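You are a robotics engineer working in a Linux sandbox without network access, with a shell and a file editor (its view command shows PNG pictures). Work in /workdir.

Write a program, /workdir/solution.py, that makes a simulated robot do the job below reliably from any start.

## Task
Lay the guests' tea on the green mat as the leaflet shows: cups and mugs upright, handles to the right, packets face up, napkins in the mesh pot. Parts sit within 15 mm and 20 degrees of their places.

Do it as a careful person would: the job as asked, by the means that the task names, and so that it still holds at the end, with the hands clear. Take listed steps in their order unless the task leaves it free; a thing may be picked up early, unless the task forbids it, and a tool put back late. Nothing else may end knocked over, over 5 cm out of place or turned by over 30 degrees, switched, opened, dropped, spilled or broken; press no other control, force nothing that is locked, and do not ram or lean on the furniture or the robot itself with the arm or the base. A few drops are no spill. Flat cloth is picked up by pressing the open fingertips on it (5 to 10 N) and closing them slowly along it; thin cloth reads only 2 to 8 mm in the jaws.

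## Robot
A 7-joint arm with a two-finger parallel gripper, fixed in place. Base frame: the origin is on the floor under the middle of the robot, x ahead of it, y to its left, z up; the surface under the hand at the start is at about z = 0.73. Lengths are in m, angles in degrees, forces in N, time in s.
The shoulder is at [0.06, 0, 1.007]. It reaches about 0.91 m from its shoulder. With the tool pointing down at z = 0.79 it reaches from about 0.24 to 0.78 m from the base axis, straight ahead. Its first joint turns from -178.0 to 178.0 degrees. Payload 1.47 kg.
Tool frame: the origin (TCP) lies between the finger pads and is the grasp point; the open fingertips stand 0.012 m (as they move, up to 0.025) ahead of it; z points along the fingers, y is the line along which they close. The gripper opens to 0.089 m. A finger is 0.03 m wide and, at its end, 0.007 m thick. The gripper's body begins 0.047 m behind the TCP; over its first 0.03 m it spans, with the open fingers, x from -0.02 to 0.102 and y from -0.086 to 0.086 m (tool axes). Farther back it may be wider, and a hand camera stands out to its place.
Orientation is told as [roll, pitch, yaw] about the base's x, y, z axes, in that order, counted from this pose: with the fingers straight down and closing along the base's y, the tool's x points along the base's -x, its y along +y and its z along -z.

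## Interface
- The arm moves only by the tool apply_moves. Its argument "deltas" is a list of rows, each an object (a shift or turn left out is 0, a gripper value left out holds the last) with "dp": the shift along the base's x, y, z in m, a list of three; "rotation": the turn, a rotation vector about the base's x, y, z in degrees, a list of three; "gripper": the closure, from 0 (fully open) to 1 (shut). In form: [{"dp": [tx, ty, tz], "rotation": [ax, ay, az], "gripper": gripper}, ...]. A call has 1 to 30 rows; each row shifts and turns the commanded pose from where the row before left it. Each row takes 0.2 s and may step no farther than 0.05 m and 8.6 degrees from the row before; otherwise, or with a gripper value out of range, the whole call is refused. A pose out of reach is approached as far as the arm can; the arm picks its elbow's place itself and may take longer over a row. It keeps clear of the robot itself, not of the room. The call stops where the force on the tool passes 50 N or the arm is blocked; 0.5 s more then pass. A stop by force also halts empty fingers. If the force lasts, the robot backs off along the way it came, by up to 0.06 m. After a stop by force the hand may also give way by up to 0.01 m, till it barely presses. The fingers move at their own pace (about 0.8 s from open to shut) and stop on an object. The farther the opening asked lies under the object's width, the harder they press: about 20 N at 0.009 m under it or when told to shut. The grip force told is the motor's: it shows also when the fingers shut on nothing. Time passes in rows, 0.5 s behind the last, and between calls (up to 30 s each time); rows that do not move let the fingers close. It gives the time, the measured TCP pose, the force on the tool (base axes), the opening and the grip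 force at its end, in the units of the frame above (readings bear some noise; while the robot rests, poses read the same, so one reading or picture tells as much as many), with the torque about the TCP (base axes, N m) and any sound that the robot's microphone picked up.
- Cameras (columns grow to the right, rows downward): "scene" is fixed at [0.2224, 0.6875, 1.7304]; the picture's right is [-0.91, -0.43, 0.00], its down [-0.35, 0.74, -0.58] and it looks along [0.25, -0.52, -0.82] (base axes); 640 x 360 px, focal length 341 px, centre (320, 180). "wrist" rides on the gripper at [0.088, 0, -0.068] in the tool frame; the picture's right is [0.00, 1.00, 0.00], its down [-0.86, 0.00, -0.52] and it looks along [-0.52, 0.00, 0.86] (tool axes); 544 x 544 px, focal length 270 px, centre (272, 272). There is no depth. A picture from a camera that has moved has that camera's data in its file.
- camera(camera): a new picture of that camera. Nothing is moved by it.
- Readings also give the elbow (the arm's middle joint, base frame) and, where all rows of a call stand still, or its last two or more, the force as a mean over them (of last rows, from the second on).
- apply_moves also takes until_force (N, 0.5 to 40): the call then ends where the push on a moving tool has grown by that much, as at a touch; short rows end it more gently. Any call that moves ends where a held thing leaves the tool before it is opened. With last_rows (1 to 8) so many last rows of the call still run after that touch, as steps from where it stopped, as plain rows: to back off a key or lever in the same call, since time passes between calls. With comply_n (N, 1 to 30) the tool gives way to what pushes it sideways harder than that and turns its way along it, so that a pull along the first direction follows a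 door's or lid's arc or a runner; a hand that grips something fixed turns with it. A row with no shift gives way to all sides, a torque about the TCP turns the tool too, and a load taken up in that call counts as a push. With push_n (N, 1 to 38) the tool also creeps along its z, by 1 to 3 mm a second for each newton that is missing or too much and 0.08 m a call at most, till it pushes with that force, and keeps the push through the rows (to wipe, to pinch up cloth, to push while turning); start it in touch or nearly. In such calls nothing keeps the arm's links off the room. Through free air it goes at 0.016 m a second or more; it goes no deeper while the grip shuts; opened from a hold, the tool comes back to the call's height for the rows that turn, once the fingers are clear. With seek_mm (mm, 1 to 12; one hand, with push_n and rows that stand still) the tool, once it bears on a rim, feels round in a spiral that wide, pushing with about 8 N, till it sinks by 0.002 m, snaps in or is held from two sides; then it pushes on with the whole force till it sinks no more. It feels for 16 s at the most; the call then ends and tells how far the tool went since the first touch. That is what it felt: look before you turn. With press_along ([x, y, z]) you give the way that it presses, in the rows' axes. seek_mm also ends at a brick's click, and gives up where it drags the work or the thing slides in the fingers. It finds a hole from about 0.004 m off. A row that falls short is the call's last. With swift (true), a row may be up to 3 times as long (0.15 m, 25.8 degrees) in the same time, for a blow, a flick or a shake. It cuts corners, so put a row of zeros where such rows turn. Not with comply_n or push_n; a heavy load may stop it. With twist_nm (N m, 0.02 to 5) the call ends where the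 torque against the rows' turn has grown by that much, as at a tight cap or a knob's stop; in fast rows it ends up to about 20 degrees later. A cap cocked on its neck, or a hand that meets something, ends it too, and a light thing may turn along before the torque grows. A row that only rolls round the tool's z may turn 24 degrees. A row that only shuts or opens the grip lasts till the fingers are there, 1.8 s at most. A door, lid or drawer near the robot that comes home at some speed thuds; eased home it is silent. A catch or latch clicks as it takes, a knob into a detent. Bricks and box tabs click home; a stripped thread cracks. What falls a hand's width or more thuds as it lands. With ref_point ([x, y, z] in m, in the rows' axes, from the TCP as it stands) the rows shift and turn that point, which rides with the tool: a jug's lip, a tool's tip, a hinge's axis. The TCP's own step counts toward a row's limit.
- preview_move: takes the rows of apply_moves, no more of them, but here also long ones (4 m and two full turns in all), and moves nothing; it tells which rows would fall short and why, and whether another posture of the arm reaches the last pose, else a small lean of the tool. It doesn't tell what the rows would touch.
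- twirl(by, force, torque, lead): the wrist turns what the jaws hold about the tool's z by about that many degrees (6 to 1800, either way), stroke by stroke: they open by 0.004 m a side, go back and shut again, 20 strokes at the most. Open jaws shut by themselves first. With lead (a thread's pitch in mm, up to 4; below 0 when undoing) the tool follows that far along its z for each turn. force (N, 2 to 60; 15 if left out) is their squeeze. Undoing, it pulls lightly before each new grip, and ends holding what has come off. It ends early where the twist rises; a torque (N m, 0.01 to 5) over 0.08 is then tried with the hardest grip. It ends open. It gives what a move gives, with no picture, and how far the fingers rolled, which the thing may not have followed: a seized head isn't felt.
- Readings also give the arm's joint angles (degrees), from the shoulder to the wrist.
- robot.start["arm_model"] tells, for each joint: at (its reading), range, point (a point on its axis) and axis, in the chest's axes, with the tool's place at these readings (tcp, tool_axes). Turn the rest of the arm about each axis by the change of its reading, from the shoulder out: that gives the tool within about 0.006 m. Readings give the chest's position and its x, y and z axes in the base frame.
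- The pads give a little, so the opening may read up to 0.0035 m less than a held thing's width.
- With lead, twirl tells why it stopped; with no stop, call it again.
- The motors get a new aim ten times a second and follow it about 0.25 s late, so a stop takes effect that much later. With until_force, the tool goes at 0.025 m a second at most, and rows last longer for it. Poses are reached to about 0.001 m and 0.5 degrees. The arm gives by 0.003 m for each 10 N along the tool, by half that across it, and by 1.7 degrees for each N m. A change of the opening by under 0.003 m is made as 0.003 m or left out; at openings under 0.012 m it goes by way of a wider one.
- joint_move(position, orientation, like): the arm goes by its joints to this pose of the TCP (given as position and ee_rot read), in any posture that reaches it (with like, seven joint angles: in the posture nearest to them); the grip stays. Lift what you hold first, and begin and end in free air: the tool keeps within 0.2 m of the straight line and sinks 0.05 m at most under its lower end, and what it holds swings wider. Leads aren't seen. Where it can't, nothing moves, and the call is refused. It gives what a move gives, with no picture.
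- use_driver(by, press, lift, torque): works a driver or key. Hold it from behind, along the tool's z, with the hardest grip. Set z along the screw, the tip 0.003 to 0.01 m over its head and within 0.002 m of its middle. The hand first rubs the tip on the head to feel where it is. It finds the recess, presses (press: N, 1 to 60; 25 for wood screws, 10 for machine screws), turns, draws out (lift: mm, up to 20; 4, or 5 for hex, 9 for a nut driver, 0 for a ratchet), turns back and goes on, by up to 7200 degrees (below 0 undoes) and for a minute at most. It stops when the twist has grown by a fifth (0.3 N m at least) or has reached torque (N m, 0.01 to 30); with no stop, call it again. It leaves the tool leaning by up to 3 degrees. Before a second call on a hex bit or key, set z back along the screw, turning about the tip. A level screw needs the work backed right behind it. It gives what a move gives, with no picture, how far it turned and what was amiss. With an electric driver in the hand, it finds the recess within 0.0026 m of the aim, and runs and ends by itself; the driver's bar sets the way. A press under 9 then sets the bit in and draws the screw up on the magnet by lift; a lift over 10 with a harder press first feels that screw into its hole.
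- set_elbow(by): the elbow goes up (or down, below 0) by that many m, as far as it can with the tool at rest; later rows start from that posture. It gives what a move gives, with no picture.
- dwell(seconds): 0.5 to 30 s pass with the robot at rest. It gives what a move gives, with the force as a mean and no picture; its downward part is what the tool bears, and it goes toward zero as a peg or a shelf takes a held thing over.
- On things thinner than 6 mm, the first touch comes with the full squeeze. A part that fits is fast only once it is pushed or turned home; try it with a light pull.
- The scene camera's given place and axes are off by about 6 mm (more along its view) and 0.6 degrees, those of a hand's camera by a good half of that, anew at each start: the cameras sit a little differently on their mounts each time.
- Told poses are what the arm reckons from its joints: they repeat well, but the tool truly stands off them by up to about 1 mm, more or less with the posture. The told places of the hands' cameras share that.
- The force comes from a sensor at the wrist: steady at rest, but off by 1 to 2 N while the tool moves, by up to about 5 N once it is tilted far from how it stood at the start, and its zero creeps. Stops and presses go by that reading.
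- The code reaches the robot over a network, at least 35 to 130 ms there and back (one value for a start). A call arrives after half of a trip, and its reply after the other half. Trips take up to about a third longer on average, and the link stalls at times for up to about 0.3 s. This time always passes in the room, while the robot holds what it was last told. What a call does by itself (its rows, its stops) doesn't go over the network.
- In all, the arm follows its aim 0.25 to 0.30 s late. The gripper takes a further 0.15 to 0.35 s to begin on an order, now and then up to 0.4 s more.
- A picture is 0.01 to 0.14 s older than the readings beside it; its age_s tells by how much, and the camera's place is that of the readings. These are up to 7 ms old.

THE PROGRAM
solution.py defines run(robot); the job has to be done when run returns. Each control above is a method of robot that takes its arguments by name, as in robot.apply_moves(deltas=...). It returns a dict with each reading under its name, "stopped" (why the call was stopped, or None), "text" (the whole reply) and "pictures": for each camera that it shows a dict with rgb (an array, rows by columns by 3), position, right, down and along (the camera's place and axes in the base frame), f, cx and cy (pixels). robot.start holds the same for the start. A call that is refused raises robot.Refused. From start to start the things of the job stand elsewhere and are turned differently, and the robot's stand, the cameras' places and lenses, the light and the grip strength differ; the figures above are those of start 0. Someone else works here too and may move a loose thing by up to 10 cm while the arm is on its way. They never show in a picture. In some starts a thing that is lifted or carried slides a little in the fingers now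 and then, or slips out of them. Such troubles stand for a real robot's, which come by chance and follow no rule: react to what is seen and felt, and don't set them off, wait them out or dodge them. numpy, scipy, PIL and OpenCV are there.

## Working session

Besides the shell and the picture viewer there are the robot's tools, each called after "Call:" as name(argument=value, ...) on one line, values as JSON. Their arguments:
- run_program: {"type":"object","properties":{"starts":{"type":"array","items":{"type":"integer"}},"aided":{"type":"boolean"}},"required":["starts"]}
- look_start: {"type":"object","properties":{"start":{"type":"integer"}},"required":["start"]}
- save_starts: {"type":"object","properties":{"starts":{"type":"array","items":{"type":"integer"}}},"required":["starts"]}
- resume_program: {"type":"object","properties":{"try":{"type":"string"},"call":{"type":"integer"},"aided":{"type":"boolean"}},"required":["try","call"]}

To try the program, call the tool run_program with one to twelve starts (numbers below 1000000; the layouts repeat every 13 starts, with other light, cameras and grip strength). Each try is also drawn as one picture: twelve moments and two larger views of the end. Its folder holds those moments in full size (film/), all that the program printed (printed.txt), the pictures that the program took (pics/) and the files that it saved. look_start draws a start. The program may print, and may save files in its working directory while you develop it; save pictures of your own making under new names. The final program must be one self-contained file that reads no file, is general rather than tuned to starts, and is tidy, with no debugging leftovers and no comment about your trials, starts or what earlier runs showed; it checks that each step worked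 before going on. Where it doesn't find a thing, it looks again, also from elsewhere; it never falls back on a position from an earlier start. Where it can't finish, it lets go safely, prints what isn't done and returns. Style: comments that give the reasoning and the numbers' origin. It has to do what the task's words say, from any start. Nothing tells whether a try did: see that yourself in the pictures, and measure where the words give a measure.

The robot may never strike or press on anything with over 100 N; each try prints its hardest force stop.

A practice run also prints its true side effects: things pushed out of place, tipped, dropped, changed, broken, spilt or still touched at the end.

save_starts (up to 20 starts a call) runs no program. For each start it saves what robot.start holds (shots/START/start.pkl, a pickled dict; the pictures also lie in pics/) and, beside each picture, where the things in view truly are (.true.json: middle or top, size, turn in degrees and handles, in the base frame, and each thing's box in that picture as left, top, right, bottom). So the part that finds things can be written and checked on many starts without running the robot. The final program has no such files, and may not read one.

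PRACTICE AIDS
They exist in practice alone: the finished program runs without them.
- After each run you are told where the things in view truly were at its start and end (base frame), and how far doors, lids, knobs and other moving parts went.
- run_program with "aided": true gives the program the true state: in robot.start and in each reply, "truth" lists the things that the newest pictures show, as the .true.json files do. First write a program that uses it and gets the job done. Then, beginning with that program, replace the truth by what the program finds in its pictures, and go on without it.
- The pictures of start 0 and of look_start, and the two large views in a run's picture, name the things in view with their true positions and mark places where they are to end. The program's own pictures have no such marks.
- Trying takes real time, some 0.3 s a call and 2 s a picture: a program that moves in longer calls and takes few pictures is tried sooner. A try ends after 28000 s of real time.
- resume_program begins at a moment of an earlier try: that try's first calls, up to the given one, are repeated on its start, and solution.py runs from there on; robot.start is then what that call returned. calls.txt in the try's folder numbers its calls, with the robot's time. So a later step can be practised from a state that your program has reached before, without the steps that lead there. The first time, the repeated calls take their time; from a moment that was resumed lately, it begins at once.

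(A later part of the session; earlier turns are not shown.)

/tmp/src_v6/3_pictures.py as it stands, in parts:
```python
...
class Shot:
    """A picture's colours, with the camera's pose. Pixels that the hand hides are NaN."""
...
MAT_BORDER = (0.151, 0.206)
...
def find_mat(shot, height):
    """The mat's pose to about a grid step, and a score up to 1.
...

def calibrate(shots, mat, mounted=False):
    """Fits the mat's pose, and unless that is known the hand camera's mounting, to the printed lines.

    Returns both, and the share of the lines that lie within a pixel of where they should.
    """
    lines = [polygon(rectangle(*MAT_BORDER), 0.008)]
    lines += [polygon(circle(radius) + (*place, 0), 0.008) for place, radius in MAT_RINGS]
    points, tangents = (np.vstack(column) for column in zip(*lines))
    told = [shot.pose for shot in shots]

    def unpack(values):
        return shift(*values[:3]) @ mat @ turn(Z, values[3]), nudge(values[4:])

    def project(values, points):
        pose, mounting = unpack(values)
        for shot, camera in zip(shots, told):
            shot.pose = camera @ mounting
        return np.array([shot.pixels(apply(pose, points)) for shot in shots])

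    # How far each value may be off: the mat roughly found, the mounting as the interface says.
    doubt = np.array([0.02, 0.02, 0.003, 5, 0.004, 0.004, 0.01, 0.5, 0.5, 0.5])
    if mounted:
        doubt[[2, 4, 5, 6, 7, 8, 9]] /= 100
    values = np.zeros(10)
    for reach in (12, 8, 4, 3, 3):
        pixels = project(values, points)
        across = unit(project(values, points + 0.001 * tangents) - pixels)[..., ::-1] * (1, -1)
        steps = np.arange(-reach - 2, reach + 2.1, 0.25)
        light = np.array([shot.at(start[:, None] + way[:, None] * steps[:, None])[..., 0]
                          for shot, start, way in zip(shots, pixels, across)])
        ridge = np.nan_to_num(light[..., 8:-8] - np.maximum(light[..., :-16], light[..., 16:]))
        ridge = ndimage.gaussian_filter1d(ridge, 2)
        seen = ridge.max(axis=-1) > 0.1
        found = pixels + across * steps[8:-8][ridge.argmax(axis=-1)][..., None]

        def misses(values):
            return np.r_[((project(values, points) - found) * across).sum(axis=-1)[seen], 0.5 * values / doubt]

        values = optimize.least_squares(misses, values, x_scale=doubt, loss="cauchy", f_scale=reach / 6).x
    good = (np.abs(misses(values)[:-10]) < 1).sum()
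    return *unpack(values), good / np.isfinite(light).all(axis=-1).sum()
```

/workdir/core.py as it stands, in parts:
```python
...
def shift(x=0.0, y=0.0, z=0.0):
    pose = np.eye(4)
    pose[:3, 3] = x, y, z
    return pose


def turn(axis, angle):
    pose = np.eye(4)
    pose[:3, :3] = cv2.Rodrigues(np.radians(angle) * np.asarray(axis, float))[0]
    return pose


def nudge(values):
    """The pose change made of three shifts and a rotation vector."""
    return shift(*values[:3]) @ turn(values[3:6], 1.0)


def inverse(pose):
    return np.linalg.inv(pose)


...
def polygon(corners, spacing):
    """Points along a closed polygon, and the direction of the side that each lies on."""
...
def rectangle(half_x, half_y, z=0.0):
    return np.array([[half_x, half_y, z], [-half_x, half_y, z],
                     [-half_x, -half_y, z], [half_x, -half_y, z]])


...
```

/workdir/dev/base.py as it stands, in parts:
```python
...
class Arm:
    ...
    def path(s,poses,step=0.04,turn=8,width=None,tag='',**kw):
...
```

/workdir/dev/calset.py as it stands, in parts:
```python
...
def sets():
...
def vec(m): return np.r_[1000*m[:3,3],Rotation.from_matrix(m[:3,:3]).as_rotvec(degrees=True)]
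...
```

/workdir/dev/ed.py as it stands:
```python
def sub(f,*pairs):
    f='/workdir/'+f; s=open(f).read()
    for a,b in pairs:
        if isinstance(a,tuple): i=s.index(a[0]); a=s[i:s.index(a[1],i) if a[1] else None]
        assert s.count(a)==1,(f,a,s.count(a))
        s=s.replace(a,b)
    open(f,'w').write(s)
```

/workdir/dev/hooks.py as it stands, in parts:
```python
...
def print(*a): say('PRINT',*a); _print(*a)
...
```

```bash
cd /workdir && cat src/1_geometry.py src/2_arm.py
```

```text
"""Lays the guests' tea on the green mat, in the order of the leaflet's steps:
packets, mugs, saucers, cups, spoons, mesh pot, napkins.

The scene camera finds the mat roughly. The hand camera is then calibrated on the mat's
printed lines and finds every part by fitting its outline. Each move is planned against a
model of the hand, the parts, the leaflet and the wall. A part is looked at before it is
gripped and after it is put down, and is taken again if it is not where it belongs.

Lengths are in m and angles in degrees. Poses are 4 x 4 matrices in the base frame. The
mat's frame has x pointing away from the guests and y to their left.
"""
import contextlib
import copy
import itertools

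import cv2
import numpy as np
from scipy import ndimage, optimize, sparse
from scipy.spatial.transform import Rotation

X, Y, Z = np.eye(3)


class Mishap(Exception):
    """A move did not work as planned; the caller looks again and retries."""


# ---------------------------------------------------------------------------- geometry

def shift(x=0.0, y=0.0, z=0.0):
    pose = np.eye(4)
    pose[:3, 3] = x, y, z
    return pose


def turn(axis, angle):
    pose = np.eye(4)
    pose[:3, :3] = cv2.Rodrigues(np.radians(angle) * np.asarray(axis, float))[0]
    return pose


def nudge(values):
    """The pose change made of three shifts and a rotation vector."""
    return shift(*values[:3]) @ turn(values[3:6], 1.0)


def inverse(pose):
    return np.linalg.inv(pose)


def apply(pose, points):
    """Points (n, 3) carried by one pose, or by each of a stack of poses."""
    return np.asarray(points) @ np.swapaxes(pose[..., :3, :3], -1, -2) + pose[..., None, :3, 3]


def carried(poses, balls):
    """Balls (x, y, z, radius) carried by each of the poses."""
    return np.concatenate([apply(poses, balls[:, :3]), np.tile(balls[:, 3:], (len(poses), 1, 1))], axis=2)


def norm(vectors):
    return np.linalg.norm(vectors, axis=-1)


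def unit(vectors):
    return vectors / (norm(vectors)[..., None] + 1e-12)


def wrap(angle):
    return (angle + 180.0) % 360.0 - 180.0


def bearing(vector):
    return np.degrees(np.arctan2(vector[..., 1], vector[..., 0]))


def angle_between(pose, other):
    cosine = (np.trace(pose[:3, :3].T @ other[:3, :3]) - 1) / 2
    return np.degrees(np.arccos(np.clip(cosine, -1, 1)))


def unlikeness(pose, other):
    """How much two poses differ, with a degree counted as a millimetre."""
    return norm((pose - other)[:3, 3]) + angle_between(pose, other) / 1000


def apart(pose, other):
    """The distance between two poses as seen from above."""
    return norm(pose[:2, 3] - other[:2, 3])


def cheapest(costs, count):
    """The indices of the least costs, without the infinite ones."""
    return [index for index in np.argsort(costs)[:count] if np.isfinite(costs[index])]


def circle(radius, z=0.0, count=48):
    angles = np.linspace(0, 2 * np.pi, count, endpoint=False)
    return np.column_stack([radius * np.cos(angles), radius * np.sin(angles), np.full(count, z)])


def polygon(corners, spacing):
    """Points along a closed polygon, and the direction of the side that each lies on."""
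    corners = np.asarray(corners, float)
    points, tangents = [], []
    for start, end in zip(corners, np.roll(corners, -1, axis=0)):
        count = max(1, int(norm(end - start) / spacing))
        points += [start + (end - start) * (k + 0.5) / count for k in range(count)]
        tangents += [unit(end - start)] * count
    return np.array(points), np.array(tangents)


def rectangle(half_x, half_y, z=0.0):
    return np.array([[half_x, half_y, z], [-half_x, half_y, z],
                     [-half_x, -half_y, z], [half_x, -half_y, z]])


class Solid:
    """A box (three half sizes) or a cylinder along z (radius and half height)."""

    def __init__(self, pose, *half):
        self.pose, self.half = pose, np.array(half)
        self.reach = norm(self.half)

    def moved(self, pose):
        return Solid(pose @ self.pose, *self.half)

    def distance(self, points):
        """Signed distance of the points from the surface, below zero inside."""
        local = np.abs((points - self.pose[:3, 3]) @ self.pose[:3, :3])
        if len(self.half) == 2:
            local = np.stack([np.hypot(local[..., 0], local[..., 1]), local[..., 2]], axis=-1)
        over = local - self.half
        return norm(np.maximum(over, 0)) + np.minimum(over.max(axis=-1), 0)

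    def hides(self, eye, points):
        """Which of the points the solid hides from the eye."""
        start = (eye - self.pose[:3, 3]) @ self.pose[:3, :3]
        ray = (points - eye) @ self.pose[:3, :3] + 1e-12
        flat = slice(0, 3) if len(self.half) == 3 else slice(2, 3)
        half = self.half if len(self.half) == 3 else self.half[1:]
        ends = np.stack([(-half - start[flat]) / ray[..., flat], (half - start[flat]) / ray[..., flat]])
        enter, leave = ends.min(axis=0).max(axis=-1), ends.max(axis=0).min(axis=-1)
        if len(self.half) == 2:
            square = (ray[..., :2] ** 2).sum(axis=-1)
            middle = -(ray[..., :2] @ start[:2]) / square
            spread = middle ** 2 - (start[:2] @ start[:2] - self.half[0] ** 2) / square
            spread = np.where(spread > 0, np.sqrt(np.abs(spread)), -1.0)
            enter, leave = np.maximum(enter, middle - spread), np.minimum(leave, middle + spread)
        return (enter < leave) & (enter < 1) & (leave > 0)


# ---------------------------------------------------------------------------- the arm

OPEN = 0.089
DOWN = turn(X, 180)             # fingers down, with the camera's side of the hand toward +x
TOLD_ZERO = turn(Y, 180)        # the pose from which the robot counts its orientation
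CAMERA_PLACE = np.array([0.088, 0.0, -0.068])


def finger_swing(width):
    """The angle (rad) of the 55 mm links that carry the fingers, as seen in the pictures."""
    return np.arcsin((width / 2 - 0.009) / 0.055)


def finger_reach(width):
    """How far the fingertips stand ahead of the TCP: 12 mm when open, 25 mm when shut."""
    return 0.055 * np.cos(finger_swing(width)) - 0.030


def hand_at(point, yaw=0.0, tilt=0.0, roll=0.0):
    """A tool pose whose camera side faces yaw. A tilt above zero raises the camera side."""
    return shift(*point) @ turn(Z, yaw) @ DOWN @ turn(Y, tilt) @ turn(X, roll)


def finger_balls(width):
    """Balls (x, y, z, radius) in the tool frame that fill both pads."""
    tip, pad = finger_reach(width), width / 2
    balls = [(x, pad + 0.0035, tip - back, 0.0035) for back in (0.0035, 0.009) for x in (-0.0115, 0, 0.0115)]
    balls += [(x, pad + 0.006, tip - back, 0.006) for back in (0.018, 0.027, 0.036) for x in (-0.009, 0, 0.009)]
    return np.vstack([balls, np.array(balls) * (1, -1, 1, 1)])


def knuckle_balls(width):
    """Balls that fill the links between the pads and the gripper's body."""
    tip, pad = finger_reach(width), width / 2
    balls = [(x, pad + out, tip - back, 0.008)
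             for out, back in ((0.009, 0.046), (0.017, 0.054), (0.026, 0.061)) for x in (-0.005, 0.005)]
    root = np.array([0, 0.035, -0.091])
    bend = root + turn(X, np.degrees(finger_swing(OPEN) - finger_swing(width)))[:3, :3] @ (0, 0.044, 0.019)
    pivot = np.array([0, pad + 0.026, tip - 0.061])
    balls += [(*point, 0.007) for point in (bend, (bend + pivot) / 2, (2 * bend + root) / 3)]
    return np.vstack([balls, np.array(balls) * (1, -1, 1, 1)])


# The gripper's body, the flange, the camera on its strut and the plug opposite it.
BODY_BALLS = np.array(
    [(x, y, -0.058, 0.011) for x in (-0.017, 0, 0.017) for y in np.linspace(-0.04, 0.04, 5)]
    + [(0, y, -0.085, 0.034) for y in (-0.02, 0, 0.02)] + [(0, y, -0.122, 0.039) for y in (-0.015, 0.015)]
    + [(0, 0, z, 0.043) for z in (-0.155, -0.185, -0.215)] + [(0, 0, -0.255, 0.052)]
    + [(0.094, 0, -0.080, 0.022), (0.062, 0, -0.105, 0.014), (-0.045, 0, -0.102, 0.022)])


class Kinematics:
    """The arm's model from robot.start, solved for many poses at once."""

    def __init__(self, start):
        model = start["arm_model"]
        chest = np.eye(4)
        chest[:3, :3], chest[:3, 3] = np.transpose(start["chest axes"]), start["chest position"]
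        self.zero = np.array(model["at"])
        # 6 degrees in reserve, since the arm's own choice of elbow differs a little from ours.
        self.low, self.high = np.transpose(model["range"]) + np.array([[6.0], [-6.0]])
        self.points = apply(chest, model["point"])
        self.axes = unit(np.array(model["axis"]) @ chest[:3, :3].T)
        self.tool = np.eye(4)
        self.tool[:3, :3], self.tool[:3, 3] = np.transpose(model["tool_axes"]), model["tcp"]
        self.tool = chest @ self.tool
        self.shoulder = self.points[1]

    def forward(self, joints):
        """The tool's poses, with a point on each joint's axis and that axis."""
        chain = np.tile(np.eye(4), (len(joints), 1, 1))
        points, axes = [], []
        for point, axis, angle in zip(self.points, self.axes, np.radians(joints - self.zero).T):
            points.append(chain[:, :3, :3] @ point + chain[:, :3, 3])
            axes.append(chain[:, :3, :3] @ axis)
            link = np.tile(np.eye(4), (len(joints), 1, 1))
            link[:, :3, :3] = Rotation.from_rotvec(angle[:, None] * axis).as_matrix()
            link[:, :3, 3] = point - link[:, :3, :3] @ point
            chain = chain @ link
        return chain @ self.tool, np.stack(points, axis=1), np.stack(axes, axis=1)

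    def refine(self, poses, joints, rounds):
        """Damped least squares that draws the elbow upright. Gives the joints and which hit."""
        for _ in range(rounds):
            tools, points, axes = self.forward(joints)
            twist = Rotation.from_matrix(poses[:, :3, :3] @ np.swapaxes(tools[:, :3, :3], 1, 2)).as_rotvec()
            error = np.hstack([poses[:, :3, 3] - tools[:, :3, 3], 0.25 * twist])
            rates = np.concatenate([np.cross(axes, tools[:, None, :3, 3] - points), 0.25 * axes], axis=2)
            pull = np.zeros_like(joints)
            pull[:, 2] = -0.1 * np.radians(joints[:, 2])
            rest = error - np.einsum("nji,nj->ni", rates, pull)
            solved = np.linalg.solve(np.swapaxes(rates, 1, 2) @ rates + 1e-4 * np.eye(6), rest[..., None])
            step = np.degrees(pull + (rates @ solved)[..., 0])
            step *= np.minimum(1, 20 / (np.abs(step).max(axis=1, keepdims=True) + 1e-9))
            joints = np.clip(joints + step, self.low, self.high)
        return joints, norm(error) < 0.001

    def solve(self, poses):
        """Joints in the plain posture: the elbow up, the arm swung toward the wrist."""
        joints = np.tile([0.0, 0, 0, 100, 0, 78, 0], (len(poses), 1))
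        joints[:, 0] = bearing(poses[:, :3, 3] - 0.2 * poses[:, :3, 2] - self.shoulder)
        joints[:, 6] = wrap(joints[:, 0] - yaw_of(poses))
        joints, hit = self.refine(poses, np.clip(joints, self.low, self.high), 22)
        # A nearly straight elbow is slow and soft, a forearm rolled far over is a dead end, and
        # at a nearly straight wrist the arm flips into other postures.
        return joints, hit & (joints[:, 3] > 27) & (np.abs(joints[:, 4]) < 115) & (joints[:, 5] > 20)

    @staticmethod
    def unwound(joints):
        """The same posture, without the half turn that the first and third joint may have made against each other."""
        if abs(joints[2]) < 90:
            return joints
        return np.r_[wrap(joints[0] + 180), -joints[1], wrap(joints[2] + 180), joints[3:]]

    def wrist_balls(self, joints):
        """Balls (n, m, 4) that fill the wrist's housing and the forearm."""
        _, points, axes = self.forward(joints)
        wrist = points[:, 5]
        centres = [wrist + 0.035 * axes[:, 5], wrist - 0.035 * axes[:, 5]]
        centres += [wrist - back * axes[:, 4] for back in (0.0, 0.06, 0.12, 0.18, 0.24)]
        radii = np.tile([[0.05]] * 2 + [[0.06]] * 5, (len(joints), 1, 1))
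        return np.concatenate([np.stack(centres, axis=1), radii], axis=2)


def yaw_of(poses):
    """Where the camera side of a tool pose faces, once its lean is taken out."""
    return np.degrees(np.arctan2(poses[..., 1, 0] + poses[..., 0, 1], poses[..., 0, 0] - poses[..., 1, 1]))


def blend(start, end, spin=None, count=1, step=0.02):
    """At least count poses from start to end, at most a step and 7 degrees apart.

    The hand turns about z by spin, or else the short way round, while its lean changes evenly.
    """
    yaws = yaw_of(start), yaw_of(end)
    spin = wrap(yaws[1] - yaws[0]) if spin is None else spin
    leans = [Rotation.from_matrix((turn(Z, -yaw) @ pose @ DOWN)[:3, :3]).as_rotvec(degrees=True)
             for yaw, pose in zip(yaws, (start, end))]
    way = end[:3, 3] - start[:3, 3]
    count = max(count, int(max(norm(way) / step, (abs(spin) + norm(leans[1] - leans[0])) / 7)) + 1)
    return np.array([shift(*(start[:3, 3] + part * way)) @ turn(Z, yaws[0] + part * spin)
                     @ turn(leans[0] + part * (leans[1] - leans[0]), 1.0) @ DOWN
                     for part in np.arange(1, count + 1) / count])


class Arm:
    """Sends moves, and keeps the commanded pose, from which the robot counts its rows."""

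    def __init__(self, robot):
        self.robot = robot
        self.kinematics = Kinematics(robot.start)
        self._read(robot.start)
        self.aim = self.pose

    def _read(self, reply):
        self.pose = shift(*reply["position"])
        self.pose[:3, :3] = Rotation.from_euler("xyz", reply["ee_rot"], degrees=True).as_matrix()
        self.pose = self.pose @ TOLD_ZERO
        self.joints = np.array(reply["joint angles"])
        self.width, self.squeeze = reply["grip_width"], reply["grasp_force"]
        if reply["stopped"]:
            self.aim = self.pose
        return reply["stopped"]

    def _call(self, control, **arguments):
        try:
            return self._read(control(**arguments))
        except self.robot.Refused as refusal:
            self.aim = self.pose
            raise Mishap(f"the robot refused a move ({refusal})") from refusal

    def follow(self, poses, touch=None):
        """Goes through the poses, one row each. With touch (N) it ends at a contact.

        Returns why the robot stopped, or None.
        """
        options = {} if touch is None else {"until_force": touch}
        for stretch in np.array_split(poses, -(-len(poses) // (30 if touch else 12))):
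            rows = []
            for pose in stretch:
                # The robot reads a row to 0.1 mm and 0.01 degrees, so the rest is carried over to the next.
                origin = self.aim[:3, 3]
                step = (pose[:3, 3] - origin).round(4)
                rotation = Rotation.from_matrix(pose[:3, :3] @ self.aim[:3, :3].T).as_rotvec(degrees=True).round(2)
                rows.append({"dp": step.tolist(), "rotation": rotation.tolist()})
                self.aim = shift(*origin + step) @ turn(rotation, 1.0) @ shift(*-origin) @ self.aim
            stopped = self._call(self.robot.apply_moves, deltas=rows, **options)
            # On long moves the elbow drifts sideways, which the plans do not foresee.
            if not stopped and touch is None and abs(self.joints[2]) > 15:
                stopped = self._call(self.robot.set_elbow, by=0.3)
            if stopped:
                return stopped
        # Poses are reached to about 1 mm and 0.5 degrees, so far more means that it fell short.
        if norm(self.pose[:3, 3] - self.aim[:3, 3]) > 0.006 or angle_between(self.pose, self.aim) > 3:
            self.aim = self.pose
            return "it fell short"
        return None

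    def go(self, pose, touch=None):
        return self.follow(blend(self.aim, pose), touch)

    def drag(self, way, force):
        """Shifts the hand slowly by a level way while it presses down with the force, and lifts it off."""
        rows = [{"dp": [0, 0, 0]}] * 4 + [{"dp": (way / 26).tolist()}] * 26
        self._call(self.robot.apply_moves, deltas=rows, push_n=force, press_along=[0, 0, -1])
        self._call(self.robot.apply_moves, deltas=[{"dp": [0, 0, 0.01]}] * 2)
        self.aim = self.pose

    def grip(self, width):
        closure = float(np.clip(1 - width / OPEN, 0, 1))
        self._call(self.robot.apply_moves, deltas=[{"gripper": closure}])

    def change_posture(self, pose):
        """Goes to the pose by the joints, into the plain posture. Only for free air."""
        joints, _ = self.kinematics.solve(pose[None])
        angles = Rotation.from_matrix((pose @ inverse(TOLD_ZERO))[:3, :3]).as_euler("xyz", degrees=True)
        self._call(self.robot.joint_move, position=pose[:3, 3].tolist(), orientation=angles.tolist(),
                   like=joints[0].tolist())
        self.aim = self.pose
```

```bash
cd /workdir && cat dev/calset.py dev/un.py dev/why.py dev/ed.py; ls dev; ls -la /tmp/cal.pkl
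```

```text
"""All calibration picture sets: (run, [pictures], true mat)."""
import sys,pickle; sys.path.insert(0,'/workdir/dev')
from un import *
import core, inspect
MATS={0:(.477,.085,0),1:(.427,.035,0),2:(.427,.085,0),3:(.427,-.015,0),4:(.427,.135,0),5:(.427,.035,0),6:(.527,.085,0),7:(.427,.035,0),8:(.477,.085,0),9:(.348,.327,45),10:(.427,.035,0),11:(.427,-.065,0)}
def fromp(f):
    p=pickle.load(open(f,'rb')); p['rgb']=cv2.imdecode(p['rgb'],1) if p['rgb'].ndim<3 else p['rgb']; r=p['reading']
    h=shift(*r['position']); h[:3,:3]=Rotation.from_euler('xyz',r['ee_rot'],degrees=True).as_matrix()
    return p,h@TOLD_ZERO,r['grip_width']
def sets():
    seen=set()
    for d in sorted(glob.glob('/workdir/runs/0*_start*'),reverse=True):
        run=os.path.basename(d); n=int(run.split('start')[1]); k=int(run[:3])
        if n in seen or k in(27,28,29,31) or k<14: continue
        if os.path.exists(d+'/p004.pkl'):
            P=[fromp(d+'/p%03d.pkl'%i) for i in range(4)]
            t=[t for t in P[0][0]['truth'] or [] if t['name']=='green tea mat']
            if not t or P[3][0]['tag']!='survey': continue
            T=shift(*t[0]['centre'][:2],.734)@turn(Z,t[0]['yaw']+90)
        elif len(files(run))>20 and k>=30:
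            P=[load(f) for f in files(run)[1:5]]; x,y,a=MATS[n%13]; T=shift(x,y,.734)@turn(Z,a)
        else: continue
        seen.add(n); yield run,P,T
src=inspect.getsource(core.calibrate)
if 'doubt = np.array([0.02, 0.02, 0.003, 5' in src: open('/workdir/dev/cal_old.txt','w').write(src)
src=open('/workdir/dev/cal_old.txt').read().replace('def calibrate(shots, mat, mounted=False)','def cal2(shots, mat, doubt)').replace("doubt = np.array([0.02, 0.02, 0.003, 5, 0.004, 0.004, 0.01, 0.5, 0.5, 0.5])","mounted=False")
exec(src,core.__dict__); cal2=core.cal2
def vec(m): return np.r_[1000*m[:3,3],Rotation.from_matrix(m[:3,:3]).as_rotvec(degrees=True)]
if __name__=='__main__':
    np.set_printoptions(precision=2,suppress=True,linewidth=200); A=[]
    for run,P,T in sets():
        E=np.array([vec(cal2([Shot(*p)],T,np.array([1e-7,1e-7,1e-7,1e-5,.02,.02,.02,3,3,3]))[1]) for p in P])
        g=find_mat(Shot(*P[0]),.734)[1]
        m,mo,q=cal2([Shot(*p) for p in P],g,np.array([0.02, 0.02, 0.003, 5, 0.004, 0.004, 0.01, 0.5, 0.5, 0.5]))
        m2,mo2,q2=cal2([Shot(*p) for p in P],g,np.array([0.02, 0.02, 0.00001, 5, 0.004, 0.004, 0.01, 0.5, 0.5, 0.5]))
        D=E-E[2]; A.append(D)
        print(run,'d4',D[3],'free',vec(inverse(T)@m)[[0,1,2,5]],'%.2f'%q,'held',vec(inverse(T)@m2)[[0,1,5]],'%.2f'%q2,flush=True)
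    A=np.array(A); print(A.mean(0)); print(A.std(0))
"""Pictures of an unaided try."""
import sys,json,glob,os; sys.path.insert(0,'/workdir')
from core import *
from PIL import Image
def camhand():
    c=np.eye(4); d=unit(np.array([-.86,0,-.52])); a=unit(np.array([-.52,0,.86])); c[:3,:3]=np.column_stack([Y,d,a]); c[:3,3]=CAMERA_PLACE; return c
def load(f):
    p=json.load(open(f)); p['rgb']=np.array(Image.open(f[:-5]+'.png').convert('RGB'))
    cam=shift(*p['position']); cam[:3,:3]=np.column_stack([p['right'],p['down'],p['along']])
    return p,cam@inverse(camhand()),OPEN
def files(run): return sorted(glob.glob('/workdir/runs/%s/pics/*_wrist.json'%run),key=lambda f:int(os.path.basename(f).split('_')[0]))
def cal(run):
    F=files(run); P=[load(f) for f in F[1:5]]; h=TABLE+MAT_THICKNESS
    score,mat=find_mat(Shot(*P[0]),h)
    m,mo,q=calibrate([Shot(*p) for p in P],mat)
    return score,mat,m,mo,q,P
if __name__=='__main__':
    for run in sys.argv[1:]:
        score,mat,m,mo,q,P=cal(run)
        print(run,'score %.2f'%score,mat[:3,3].round(3),round(bearing(mat[:,0])),'->',m[:3,3].round(4),round(bearing(m[:,0]),1),'mount',(1000*mo[:3,3]).round(1),Rotation.from_matrix(mo[:3,:3]).as_rotvec(degrees=True).round(2),'q %.2f'%q,'f',P[0][0]['f'])
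import sys; sys.path.insert(0,'/workdir/dev')
from mock import *
def prep(L,upto):
    d=[d for d in SURVEYS if int(d[-2:])%13==L][0]; j=Mock(Fake(start(d))); j.d=d; j.rng=None; j.survey()
    for p in j.room.parts[:upto]: j.wipe(p); p.shape=p.shapes[0]; p.pose=p.target()
    return j
def why(j,p,g=None,pose=None):
    g=g or p.shape.grips; H=(p.pose if pose is None else pose)@g.hands; K=j.arm.kinematics; r=j.room
    q,hit=K.solve(H); q2,hit2=K.solve(g.backed(H,HOVER))
    f=carried(H,np.vstack([finger_balls(g.opening),knuckle_balls(g.opening)])); b=np.hstack([carried(H,BODY_BALLS),K.wrist_balls(q)])
    c=j.planner.strain(H,g.opening,p,g); gf=r.gap(f,p); gb=r.gap(b,p); fl=r.headroom(b)[0]
    print(p.name,uv(j,p.pose),'base',p.pose[:2,3].round(3),'reach',hit.sum(),'hover',(hit&hit2).sum(),'finite',np.isfinite(c).sum(),'of',len(H))
    for i in np.flatnonzero(hit)[np.argsort(c[hit],kind='stable')][:int(os.environ.get('N',6))]:
        print('  ',g.hands[i][:3,3].round(3),'yaw %.0f dir %s'%(yaw_of(g.hands[i]),H[i][:3,2].round(2)),q[i].round().astype(int),hit2[i],'f %.3f b %.3f fl %.3f c %.2f'%(gf[i],gb[i],fl[i],c[i]))
if __name__=='__main__':
    for a in sys.argv[1:]:
        L,i=map(int,a.split(':')); j=prep(L,i); print('L',L,end=' '); why(j,j.room.parts[i])
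def sub(f,*pairs):
    f='/workdir/'+f; s=open(f).read()
    for a,b in pairs:
        if isinstance(a,tuple): i=s.index(a[0]); a=s[i:s.index(a[1],i) if a[1] else None]
        assert s.count(a)==1,(f,a,s.count(a))
        s=s.replace(a,b)
    open(f,'w').write(s)
all.sh
base.py
cal_old.txt
calset.py
chk.py
crop.py
data.py
drop.py
e1.py
e2.py
e3.py
e4.py
e5.py
e6.py
e7.py
ed.py
g.py
hooks.py
l.sh
m.py
m2.py
mock.py
res.py
show.py
t0.py
t1.py
t10.py
t11.py
t12.py
t13.py
t14.py
t15.py
t16.py
t17.py
t18.py
t2.py
t3.py
t4.py
t5.py
t6.py
t7.py
t8.py
t9.py
un.py
ushow.py
vis0.py
why.py
wrap.py
-rw-r--r-- 1 agent agent 4672 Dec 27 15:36 /tmp/cal.pkl
```

```bash
cd /workdir && cat > /tmp/e.py <<'EOF'
import sys; sys.path.insert(0,'/workdir/dev')
from ed import sub
sub('src/3_pictures.py',
 (('def calibrate(shots, mat, mounted=False):','    lines = [polygon(rectangle(*MAT_BORDER), 0.008)]'),
  '''def calibrate(shots, mat, mounted=False, levelled=True):
    """Fits the mat's pose and the hand camera's mounting to the printed lines.

    With mounted the mounting is taken as known, and with levelled the mat's height.
    Returns both, and the share of the lines that lie within a pixel of where they should.
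    """
'''),
 ('''    def unpack(values):
        return shift(*values[:3]) @ mat @ turn(Z, values[3]), nudge(values[4:])
''','''    # The values count in units of how far each may be off: the mat roughly found, the mounting as the interface says.
    doubt = np.r_[0.02, 0.02, 0 if levelled else 0.01, 5, np.zeros(6) if mounted else (0.004, 0.004, 0.01, 0.5, 0.5, 0.5)]

    def unpack(values):
        values = values * doubt
        return shift(*values[:3]) @ mat @ turn(Z, values[3]), nudge(values[4:])
'''),
 (('    # How far each value may be off: the mat roughly','    values = np.zeros(10)'),''),
 ('0.5 * values / doubt]','0.5 * values]'),
 ('misses, values, x_scale=doubt, loss','misses, values, loss'))
EOF
python3 /tmp/e.py && ./build.sh && cat > dev/cal3.py <<'EOF'
from calset import *
np.set_printoptions(precision=1,suppress=True,linewidth=200)
A=[]
for run,P,T in sets():
    g=find_mat(Shot(*P[0]),.734)[1]
    out=[]
    m,mo,q=calibrate([Shot(*p) for p in P],g)
    m2,mo2,q2=calibrate([Shot(*p) for p in P],g,levelled=False)
    m3,mo3,q3=calibrate([Shot(*p) for p in P],shift(z=.01)@g)
    print(run,'held',vec(inverse(T)@m)[[0,1,5]],'%.2f'%q,'free',vec(inverse(T)@m2)[[0,1,2,5]],'%.2f'%q2,'held+10 %.2f'%q3,flush=True)
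EOF
cd dev && time python3 cal3.py
```

```text
2017 solution.py
030_start99 held [-0.1 -0.5  0.5] 0.92 free [-0.1 -0.5 -0.1  0.4] 0.93 held+10 0.75
030_start98 held [-0.1  0.4  0.4] 0.94 free [-0.1  0.4 -0.2  0.4] 0.95 held+10 0.76
030_start97 held [-0.6 -0.4  0.3] 0.93 free [-0.6 -0.1  0.9  0.3] 0.95 held+10 0.76
030_start96 held [-1.6  0.4  1.3] 0.76 free [-2.3  2.9  7.9 -0.7] 0.84 held+10 0.85
030_start95 held [-0.1 -0.9  0.2] 0.93 free [-0.1 -0.6  1.   0.2] 0.94 held+10 0.79
030_start94 held [-0.5 -0.4  0.4] 0.94 free [-0.5 -0.4  0.   0.5] 0.95 held+10 0.78
030_start93 held [ 0.7 -0.2  0.2] 0.92 free [ 0.7 -0.5 -1.   0.2] 0.93 held+10 0.75
030_start92 held [-0.2 -0.7  0.1] 0.94 free [-0.2 -0.6  0.4  0.1] 0.93 held+10 0.73
030_start91 held [-0.2  0.5  0.1] 0.93 free [-0.2  0.5  0.2  0. ] 0.93 held+10 0.77
030_start102 held [ 0.1 -0.8  0.2] 0.92 free [ 0.1 -0.8 -0.2  0.2] 0.93 held+10 0.76
030_start101 held [ 0.  -0.4  0.2] 0.91 free [ 0.  -0.4  0.   0.2] 0.91 held+10 0.75
030_start100 held [-0.5 -1.3 -0. ] 0.92 free [-0.5 -1.4 -0.3 -0.1] 0.94 held+10 0.75
026_start88 held [-0.8 -0.6 -0.1] 0.92 free [-0.8 -0.5  0.2 -0.1] 0.92 held+10 0.76
026_start86 held [-1.5  0.5 -0.2] 0.90 free [-1.5  0.1 -1.3 -0.1] 0.92 held+10 0.76
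026_start85 held [0.6 0.2 0.7] 0.94 free [ 0.6  0.1 -0.2  0.7] 0.94 held+10 0.76
026_start83 held [-0.3  0.3  0.3] 0.94 free [-0.3  0.4  0.5  0.3] 0.93 held+10 0.77
026_start82 held [-1.3  0.1  0.6] 0.92 free [-1.3  0.  -0.2  0.6] 0.94 held+10 0.76
026_start81 held [ 0.1 -0.3  0.2] 0.92 free [ 0.1 -0.   0.8  0.1] 0.92 held+10 0.76
026_start80 held [0.5 0.  0.4] 0.92 free [ 0.5 -0.1 -0.4  0.4] 0.94 held+10 0.77
026_start79 held [-0.6  0.4  0.1] 0.93 free [-0.6  0.4  0.   0.1] 0.92 held+10 0.76
026_start78 held [ 0.4 -0.1  0.1] 0.93 free [ 0.4 -0.   0.3  0.1] 0.93 held+10 0.75
026_start77 held [-1.5 -0.6  0.4] 0.93 free [-1.5 -0.7 -0.3  0.3] 0.93 held+10 0.74
025_start76 held [-0.9 -0.5  0.2] 0.92 free [-0.9 -0.3  0.9  0.2] 0.92 held+10 0.75
025_start74 held [-0.1 -0.5  0.5] 0.91 free [-0.1 -0.7 -0.4  0.5] 0.91 held+10 0.74
025_start73 held [-0.3  0.2  0.5] 0.93 free [-0.3  0.2  0.1  0.5] 0.93 held+10 0.76
025_start72 held [ 0.1 -0.5 -0.1] 0.93 free [ 0.1 -0.4  0.2 -0.1] 0.92 held+10 0.76
025_start71 held [ 0.4 -0.4  0.1] 0.92 free [ 0.4 -0.4 -0.   0.1] 0.92 held+10 0.76
025_start70 held [ 0.8  0.1 -0. ] 0.92 free [ 0.8  0.2  0.2 -0. ] 0.93 held+10 0.74
025_start69 held [ 0.2 -0.1  0.4] 0.94 free [0.2 0.3 1.1 0.4] 0.94 held+10 0.76
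025_start68 held [-0.3 -1.3  0.4] 0.89 free [-0.3 -1.1  0.5  0.4] 0.90 held+10 0.72
025_start67 held [-1.2  0.4  0.4] 0.92 free [-1.2 -0.  -1.2  0.4] 0.94 held+10 0.75
025_start66 held [ 0.3 -0.9 -0.1] 0.91 free [ 0.3 -0.9  0.1 -0.1] 0.91 held+10 0.75
025_start65 held [-0.2  1.   0.3] 0.93 free [-0.2  0.8 -0.4  0.3] 0.94 held+10 0.75
025_start64 held [-1.4 -0.5  0.1] 0.92 free [-1.3  0.2  2.3  0. ] 0.93 held+10 0.78
021_start63 held [-1.4 -0.4  0.1] 0.94 free [-1.3 -0.4  0.   0.1] 0.93 held+10 0.75
021_start61 held [-0.3 -0.1 -0. ] 0.93 free [-0.3 -0.1  0.1 -0. ] 0.94 held+10 0.76
021_start59 held [-0.1 -0.   0.2] 0.93 free [-0.1  0.1  0.3  0.2] 0.93 held+10 0.78
021_start58 held [-0.6 -0.3  0.2] 0.94 free [-0.6 -0.3 -0.   0.2] 0.93 held+10 0.76
021_start57 held [-0.4 -0.5  0.5] 0.94 free [-0.3  0.1  2.   0.4] 0.95 held+10 0.79
021_start56 held [-0.5  0.1  0.3] 0.94 free [-0.5  0.1 -0.2  0.3] 0.93 held+10 0.75
021_start55 held [-0.5 -0.5  0.4] 0.93 free [-0.5 -0.3  0.6  0.4] 0.94 held+10 0.76
021_start54 held [-0.4 -0.5  0.1] 0.91 free [-0.4 -0.5  0.1  0.1] 0.92 held+10 0.74
021_start53 held [0.  0.2 0. ] 0.93 free [ 0.1  0.5  0.9 -0.1] 0.93 held+10 0.76
021_start52 held [ 0.7 -0.8  0.3] 0.93 free [ 0.7 -0.9 -0.4  0.4] 0.93 held+10 0.75
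020_start51 held [ 0.6 -0.5  0.6] 0.93 free [ 0.7 -0.3  0.5  0.6] 0.93 held+10 0.75
020_start49 held [-0.2  0.9 -0.1] 0.90 free [-0.2  1.   0.1 -0.1] 0.89 held+10 0.73
020_start48 held [-0.1  0.   0.4] 0.95 free [-0.1  0.  -0.1  0.4] 0.95 held+10 0.76
020_start47 held [-0.7 -1.1  0.3] 0.88 free [-0.7 -1.2 -0.2  0.3] 0.87 held+10 0.69
020_start46 held [ 0.9 -0.1  0.4] 0.93 free [ 0.9 -0.4 -1.1  0.4] 0.94 held+10 0.75
020_start45 held [-0.2 -0.5  0.1] 0.92 free [-0.2 -0.7 -0.5  0.1] 0.93 held+10 0.76
020_start44 held [-0.1 -0.5  0.3] 0.95 free [-0.1 -0.4  0.4  0.3] 0.94 held+10 0.76
020_start43 held [0.1 0.2 0.1] 0.94 free [ 0.1  0.2 -0.1  0.1] 0.93 held+10 0.75
020_start42 held [ 1.1 -1.1  0.1] 0.93 free [ 1.1 -1.4 -1.1  0.1] 0.93 held+10 0.75
020_start41 held [-0.2  0.4  0.4] 0.94 free [-0.3  0.1 -0.9  0.4] 0.93 held+10 0.75
020_start40 held [-0.9 -0.4  0.2] 0.92 free [-0.9 -0.2  0.5  0.2] 0.92 held+10 0.75
020_start39 held [-0.   0.   0.6] 0.93 free [-0.  -0.2 -0.5  0.6] 0.93 held+10 0.76
019_start17 held [-0.3 -0.4  0.2] 0.94 free [-0.2 -0.1  0.8  0.2] 0.93 held+10 0.77
019_start13 held [-0.3 -0.2  0.2] 0.92 free [-0.3 -0.4 -0.4  0.2] 0.92 held+10 0.75
018_start16 held [-0.4 -0.9  0.4] 0.92 free [-0.4 -1.  -0.2  0.4] 0.93 held+10 0.74
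017_start38 held [ 0.3 -1.   0.5] 0.91 free [ 0.3 -1.1 -0.3  0.5] 0.91 held+10 0.73
017_start36 held [-0.7 -0.1  0. ] 0.91 free [-0.7  0.3  1.2 -0.1] 0.90 held+10 0.73
017_start34 held [-0. -2.  0.] 0.90 free [ 0.  -1.2  2.4 -0. ] 0.94 held+10 0.79
017_start32 held [0.4 0.2 0.3] 0.94 free [ 0.4  0.1 -0.5  0.3] 0.94 held+10 0.75
017_start31 held [-0.6 -1.1  0.4] 0.92 free [-0.6 -1.3 -0.8  0.4] 0.92 held+10 0.72
017_start28 held [-1.1 -0.4 -0. ] 0.93 free [-1.1 -0.4  0.1 -0. ] 0.94 held+10 0.75
017_start27 held [-0.   0.3 -0.1] 0.92 free [-0.   0.1 -0.8 -0. ] 0.91 held+10 0.74
016_start24 held [ 0.2 -0.4  0.3] 0.87 free [ 0.1 -1.  -2.1  0.4] 0.91 held+10 0.74
016_start22 held [-1.7 -1.4  0.1] 0.93 free [-1.6 -1.   1.4  0.2] 0.95 held+10 0.75
016_start21 held [-0.  -0.1  0.3] 0.93 free [-0.  -0.3 -0.6  0.2] 0.93 held+10 0.75
016_start20 held [-0.2 -0.2  0.2] 0.93 free [-0.1 -0.1  0.5  0.1] 0.94 held+10 0.80
016_start19 held [ 0.1 -0.8  0.4] 0.93 free [ 0.1 -0.7  0.2  0.4] 0.92 held+10 0.74
real	0m58.266s
user	1m22.933s
sys	0m1.898s
```

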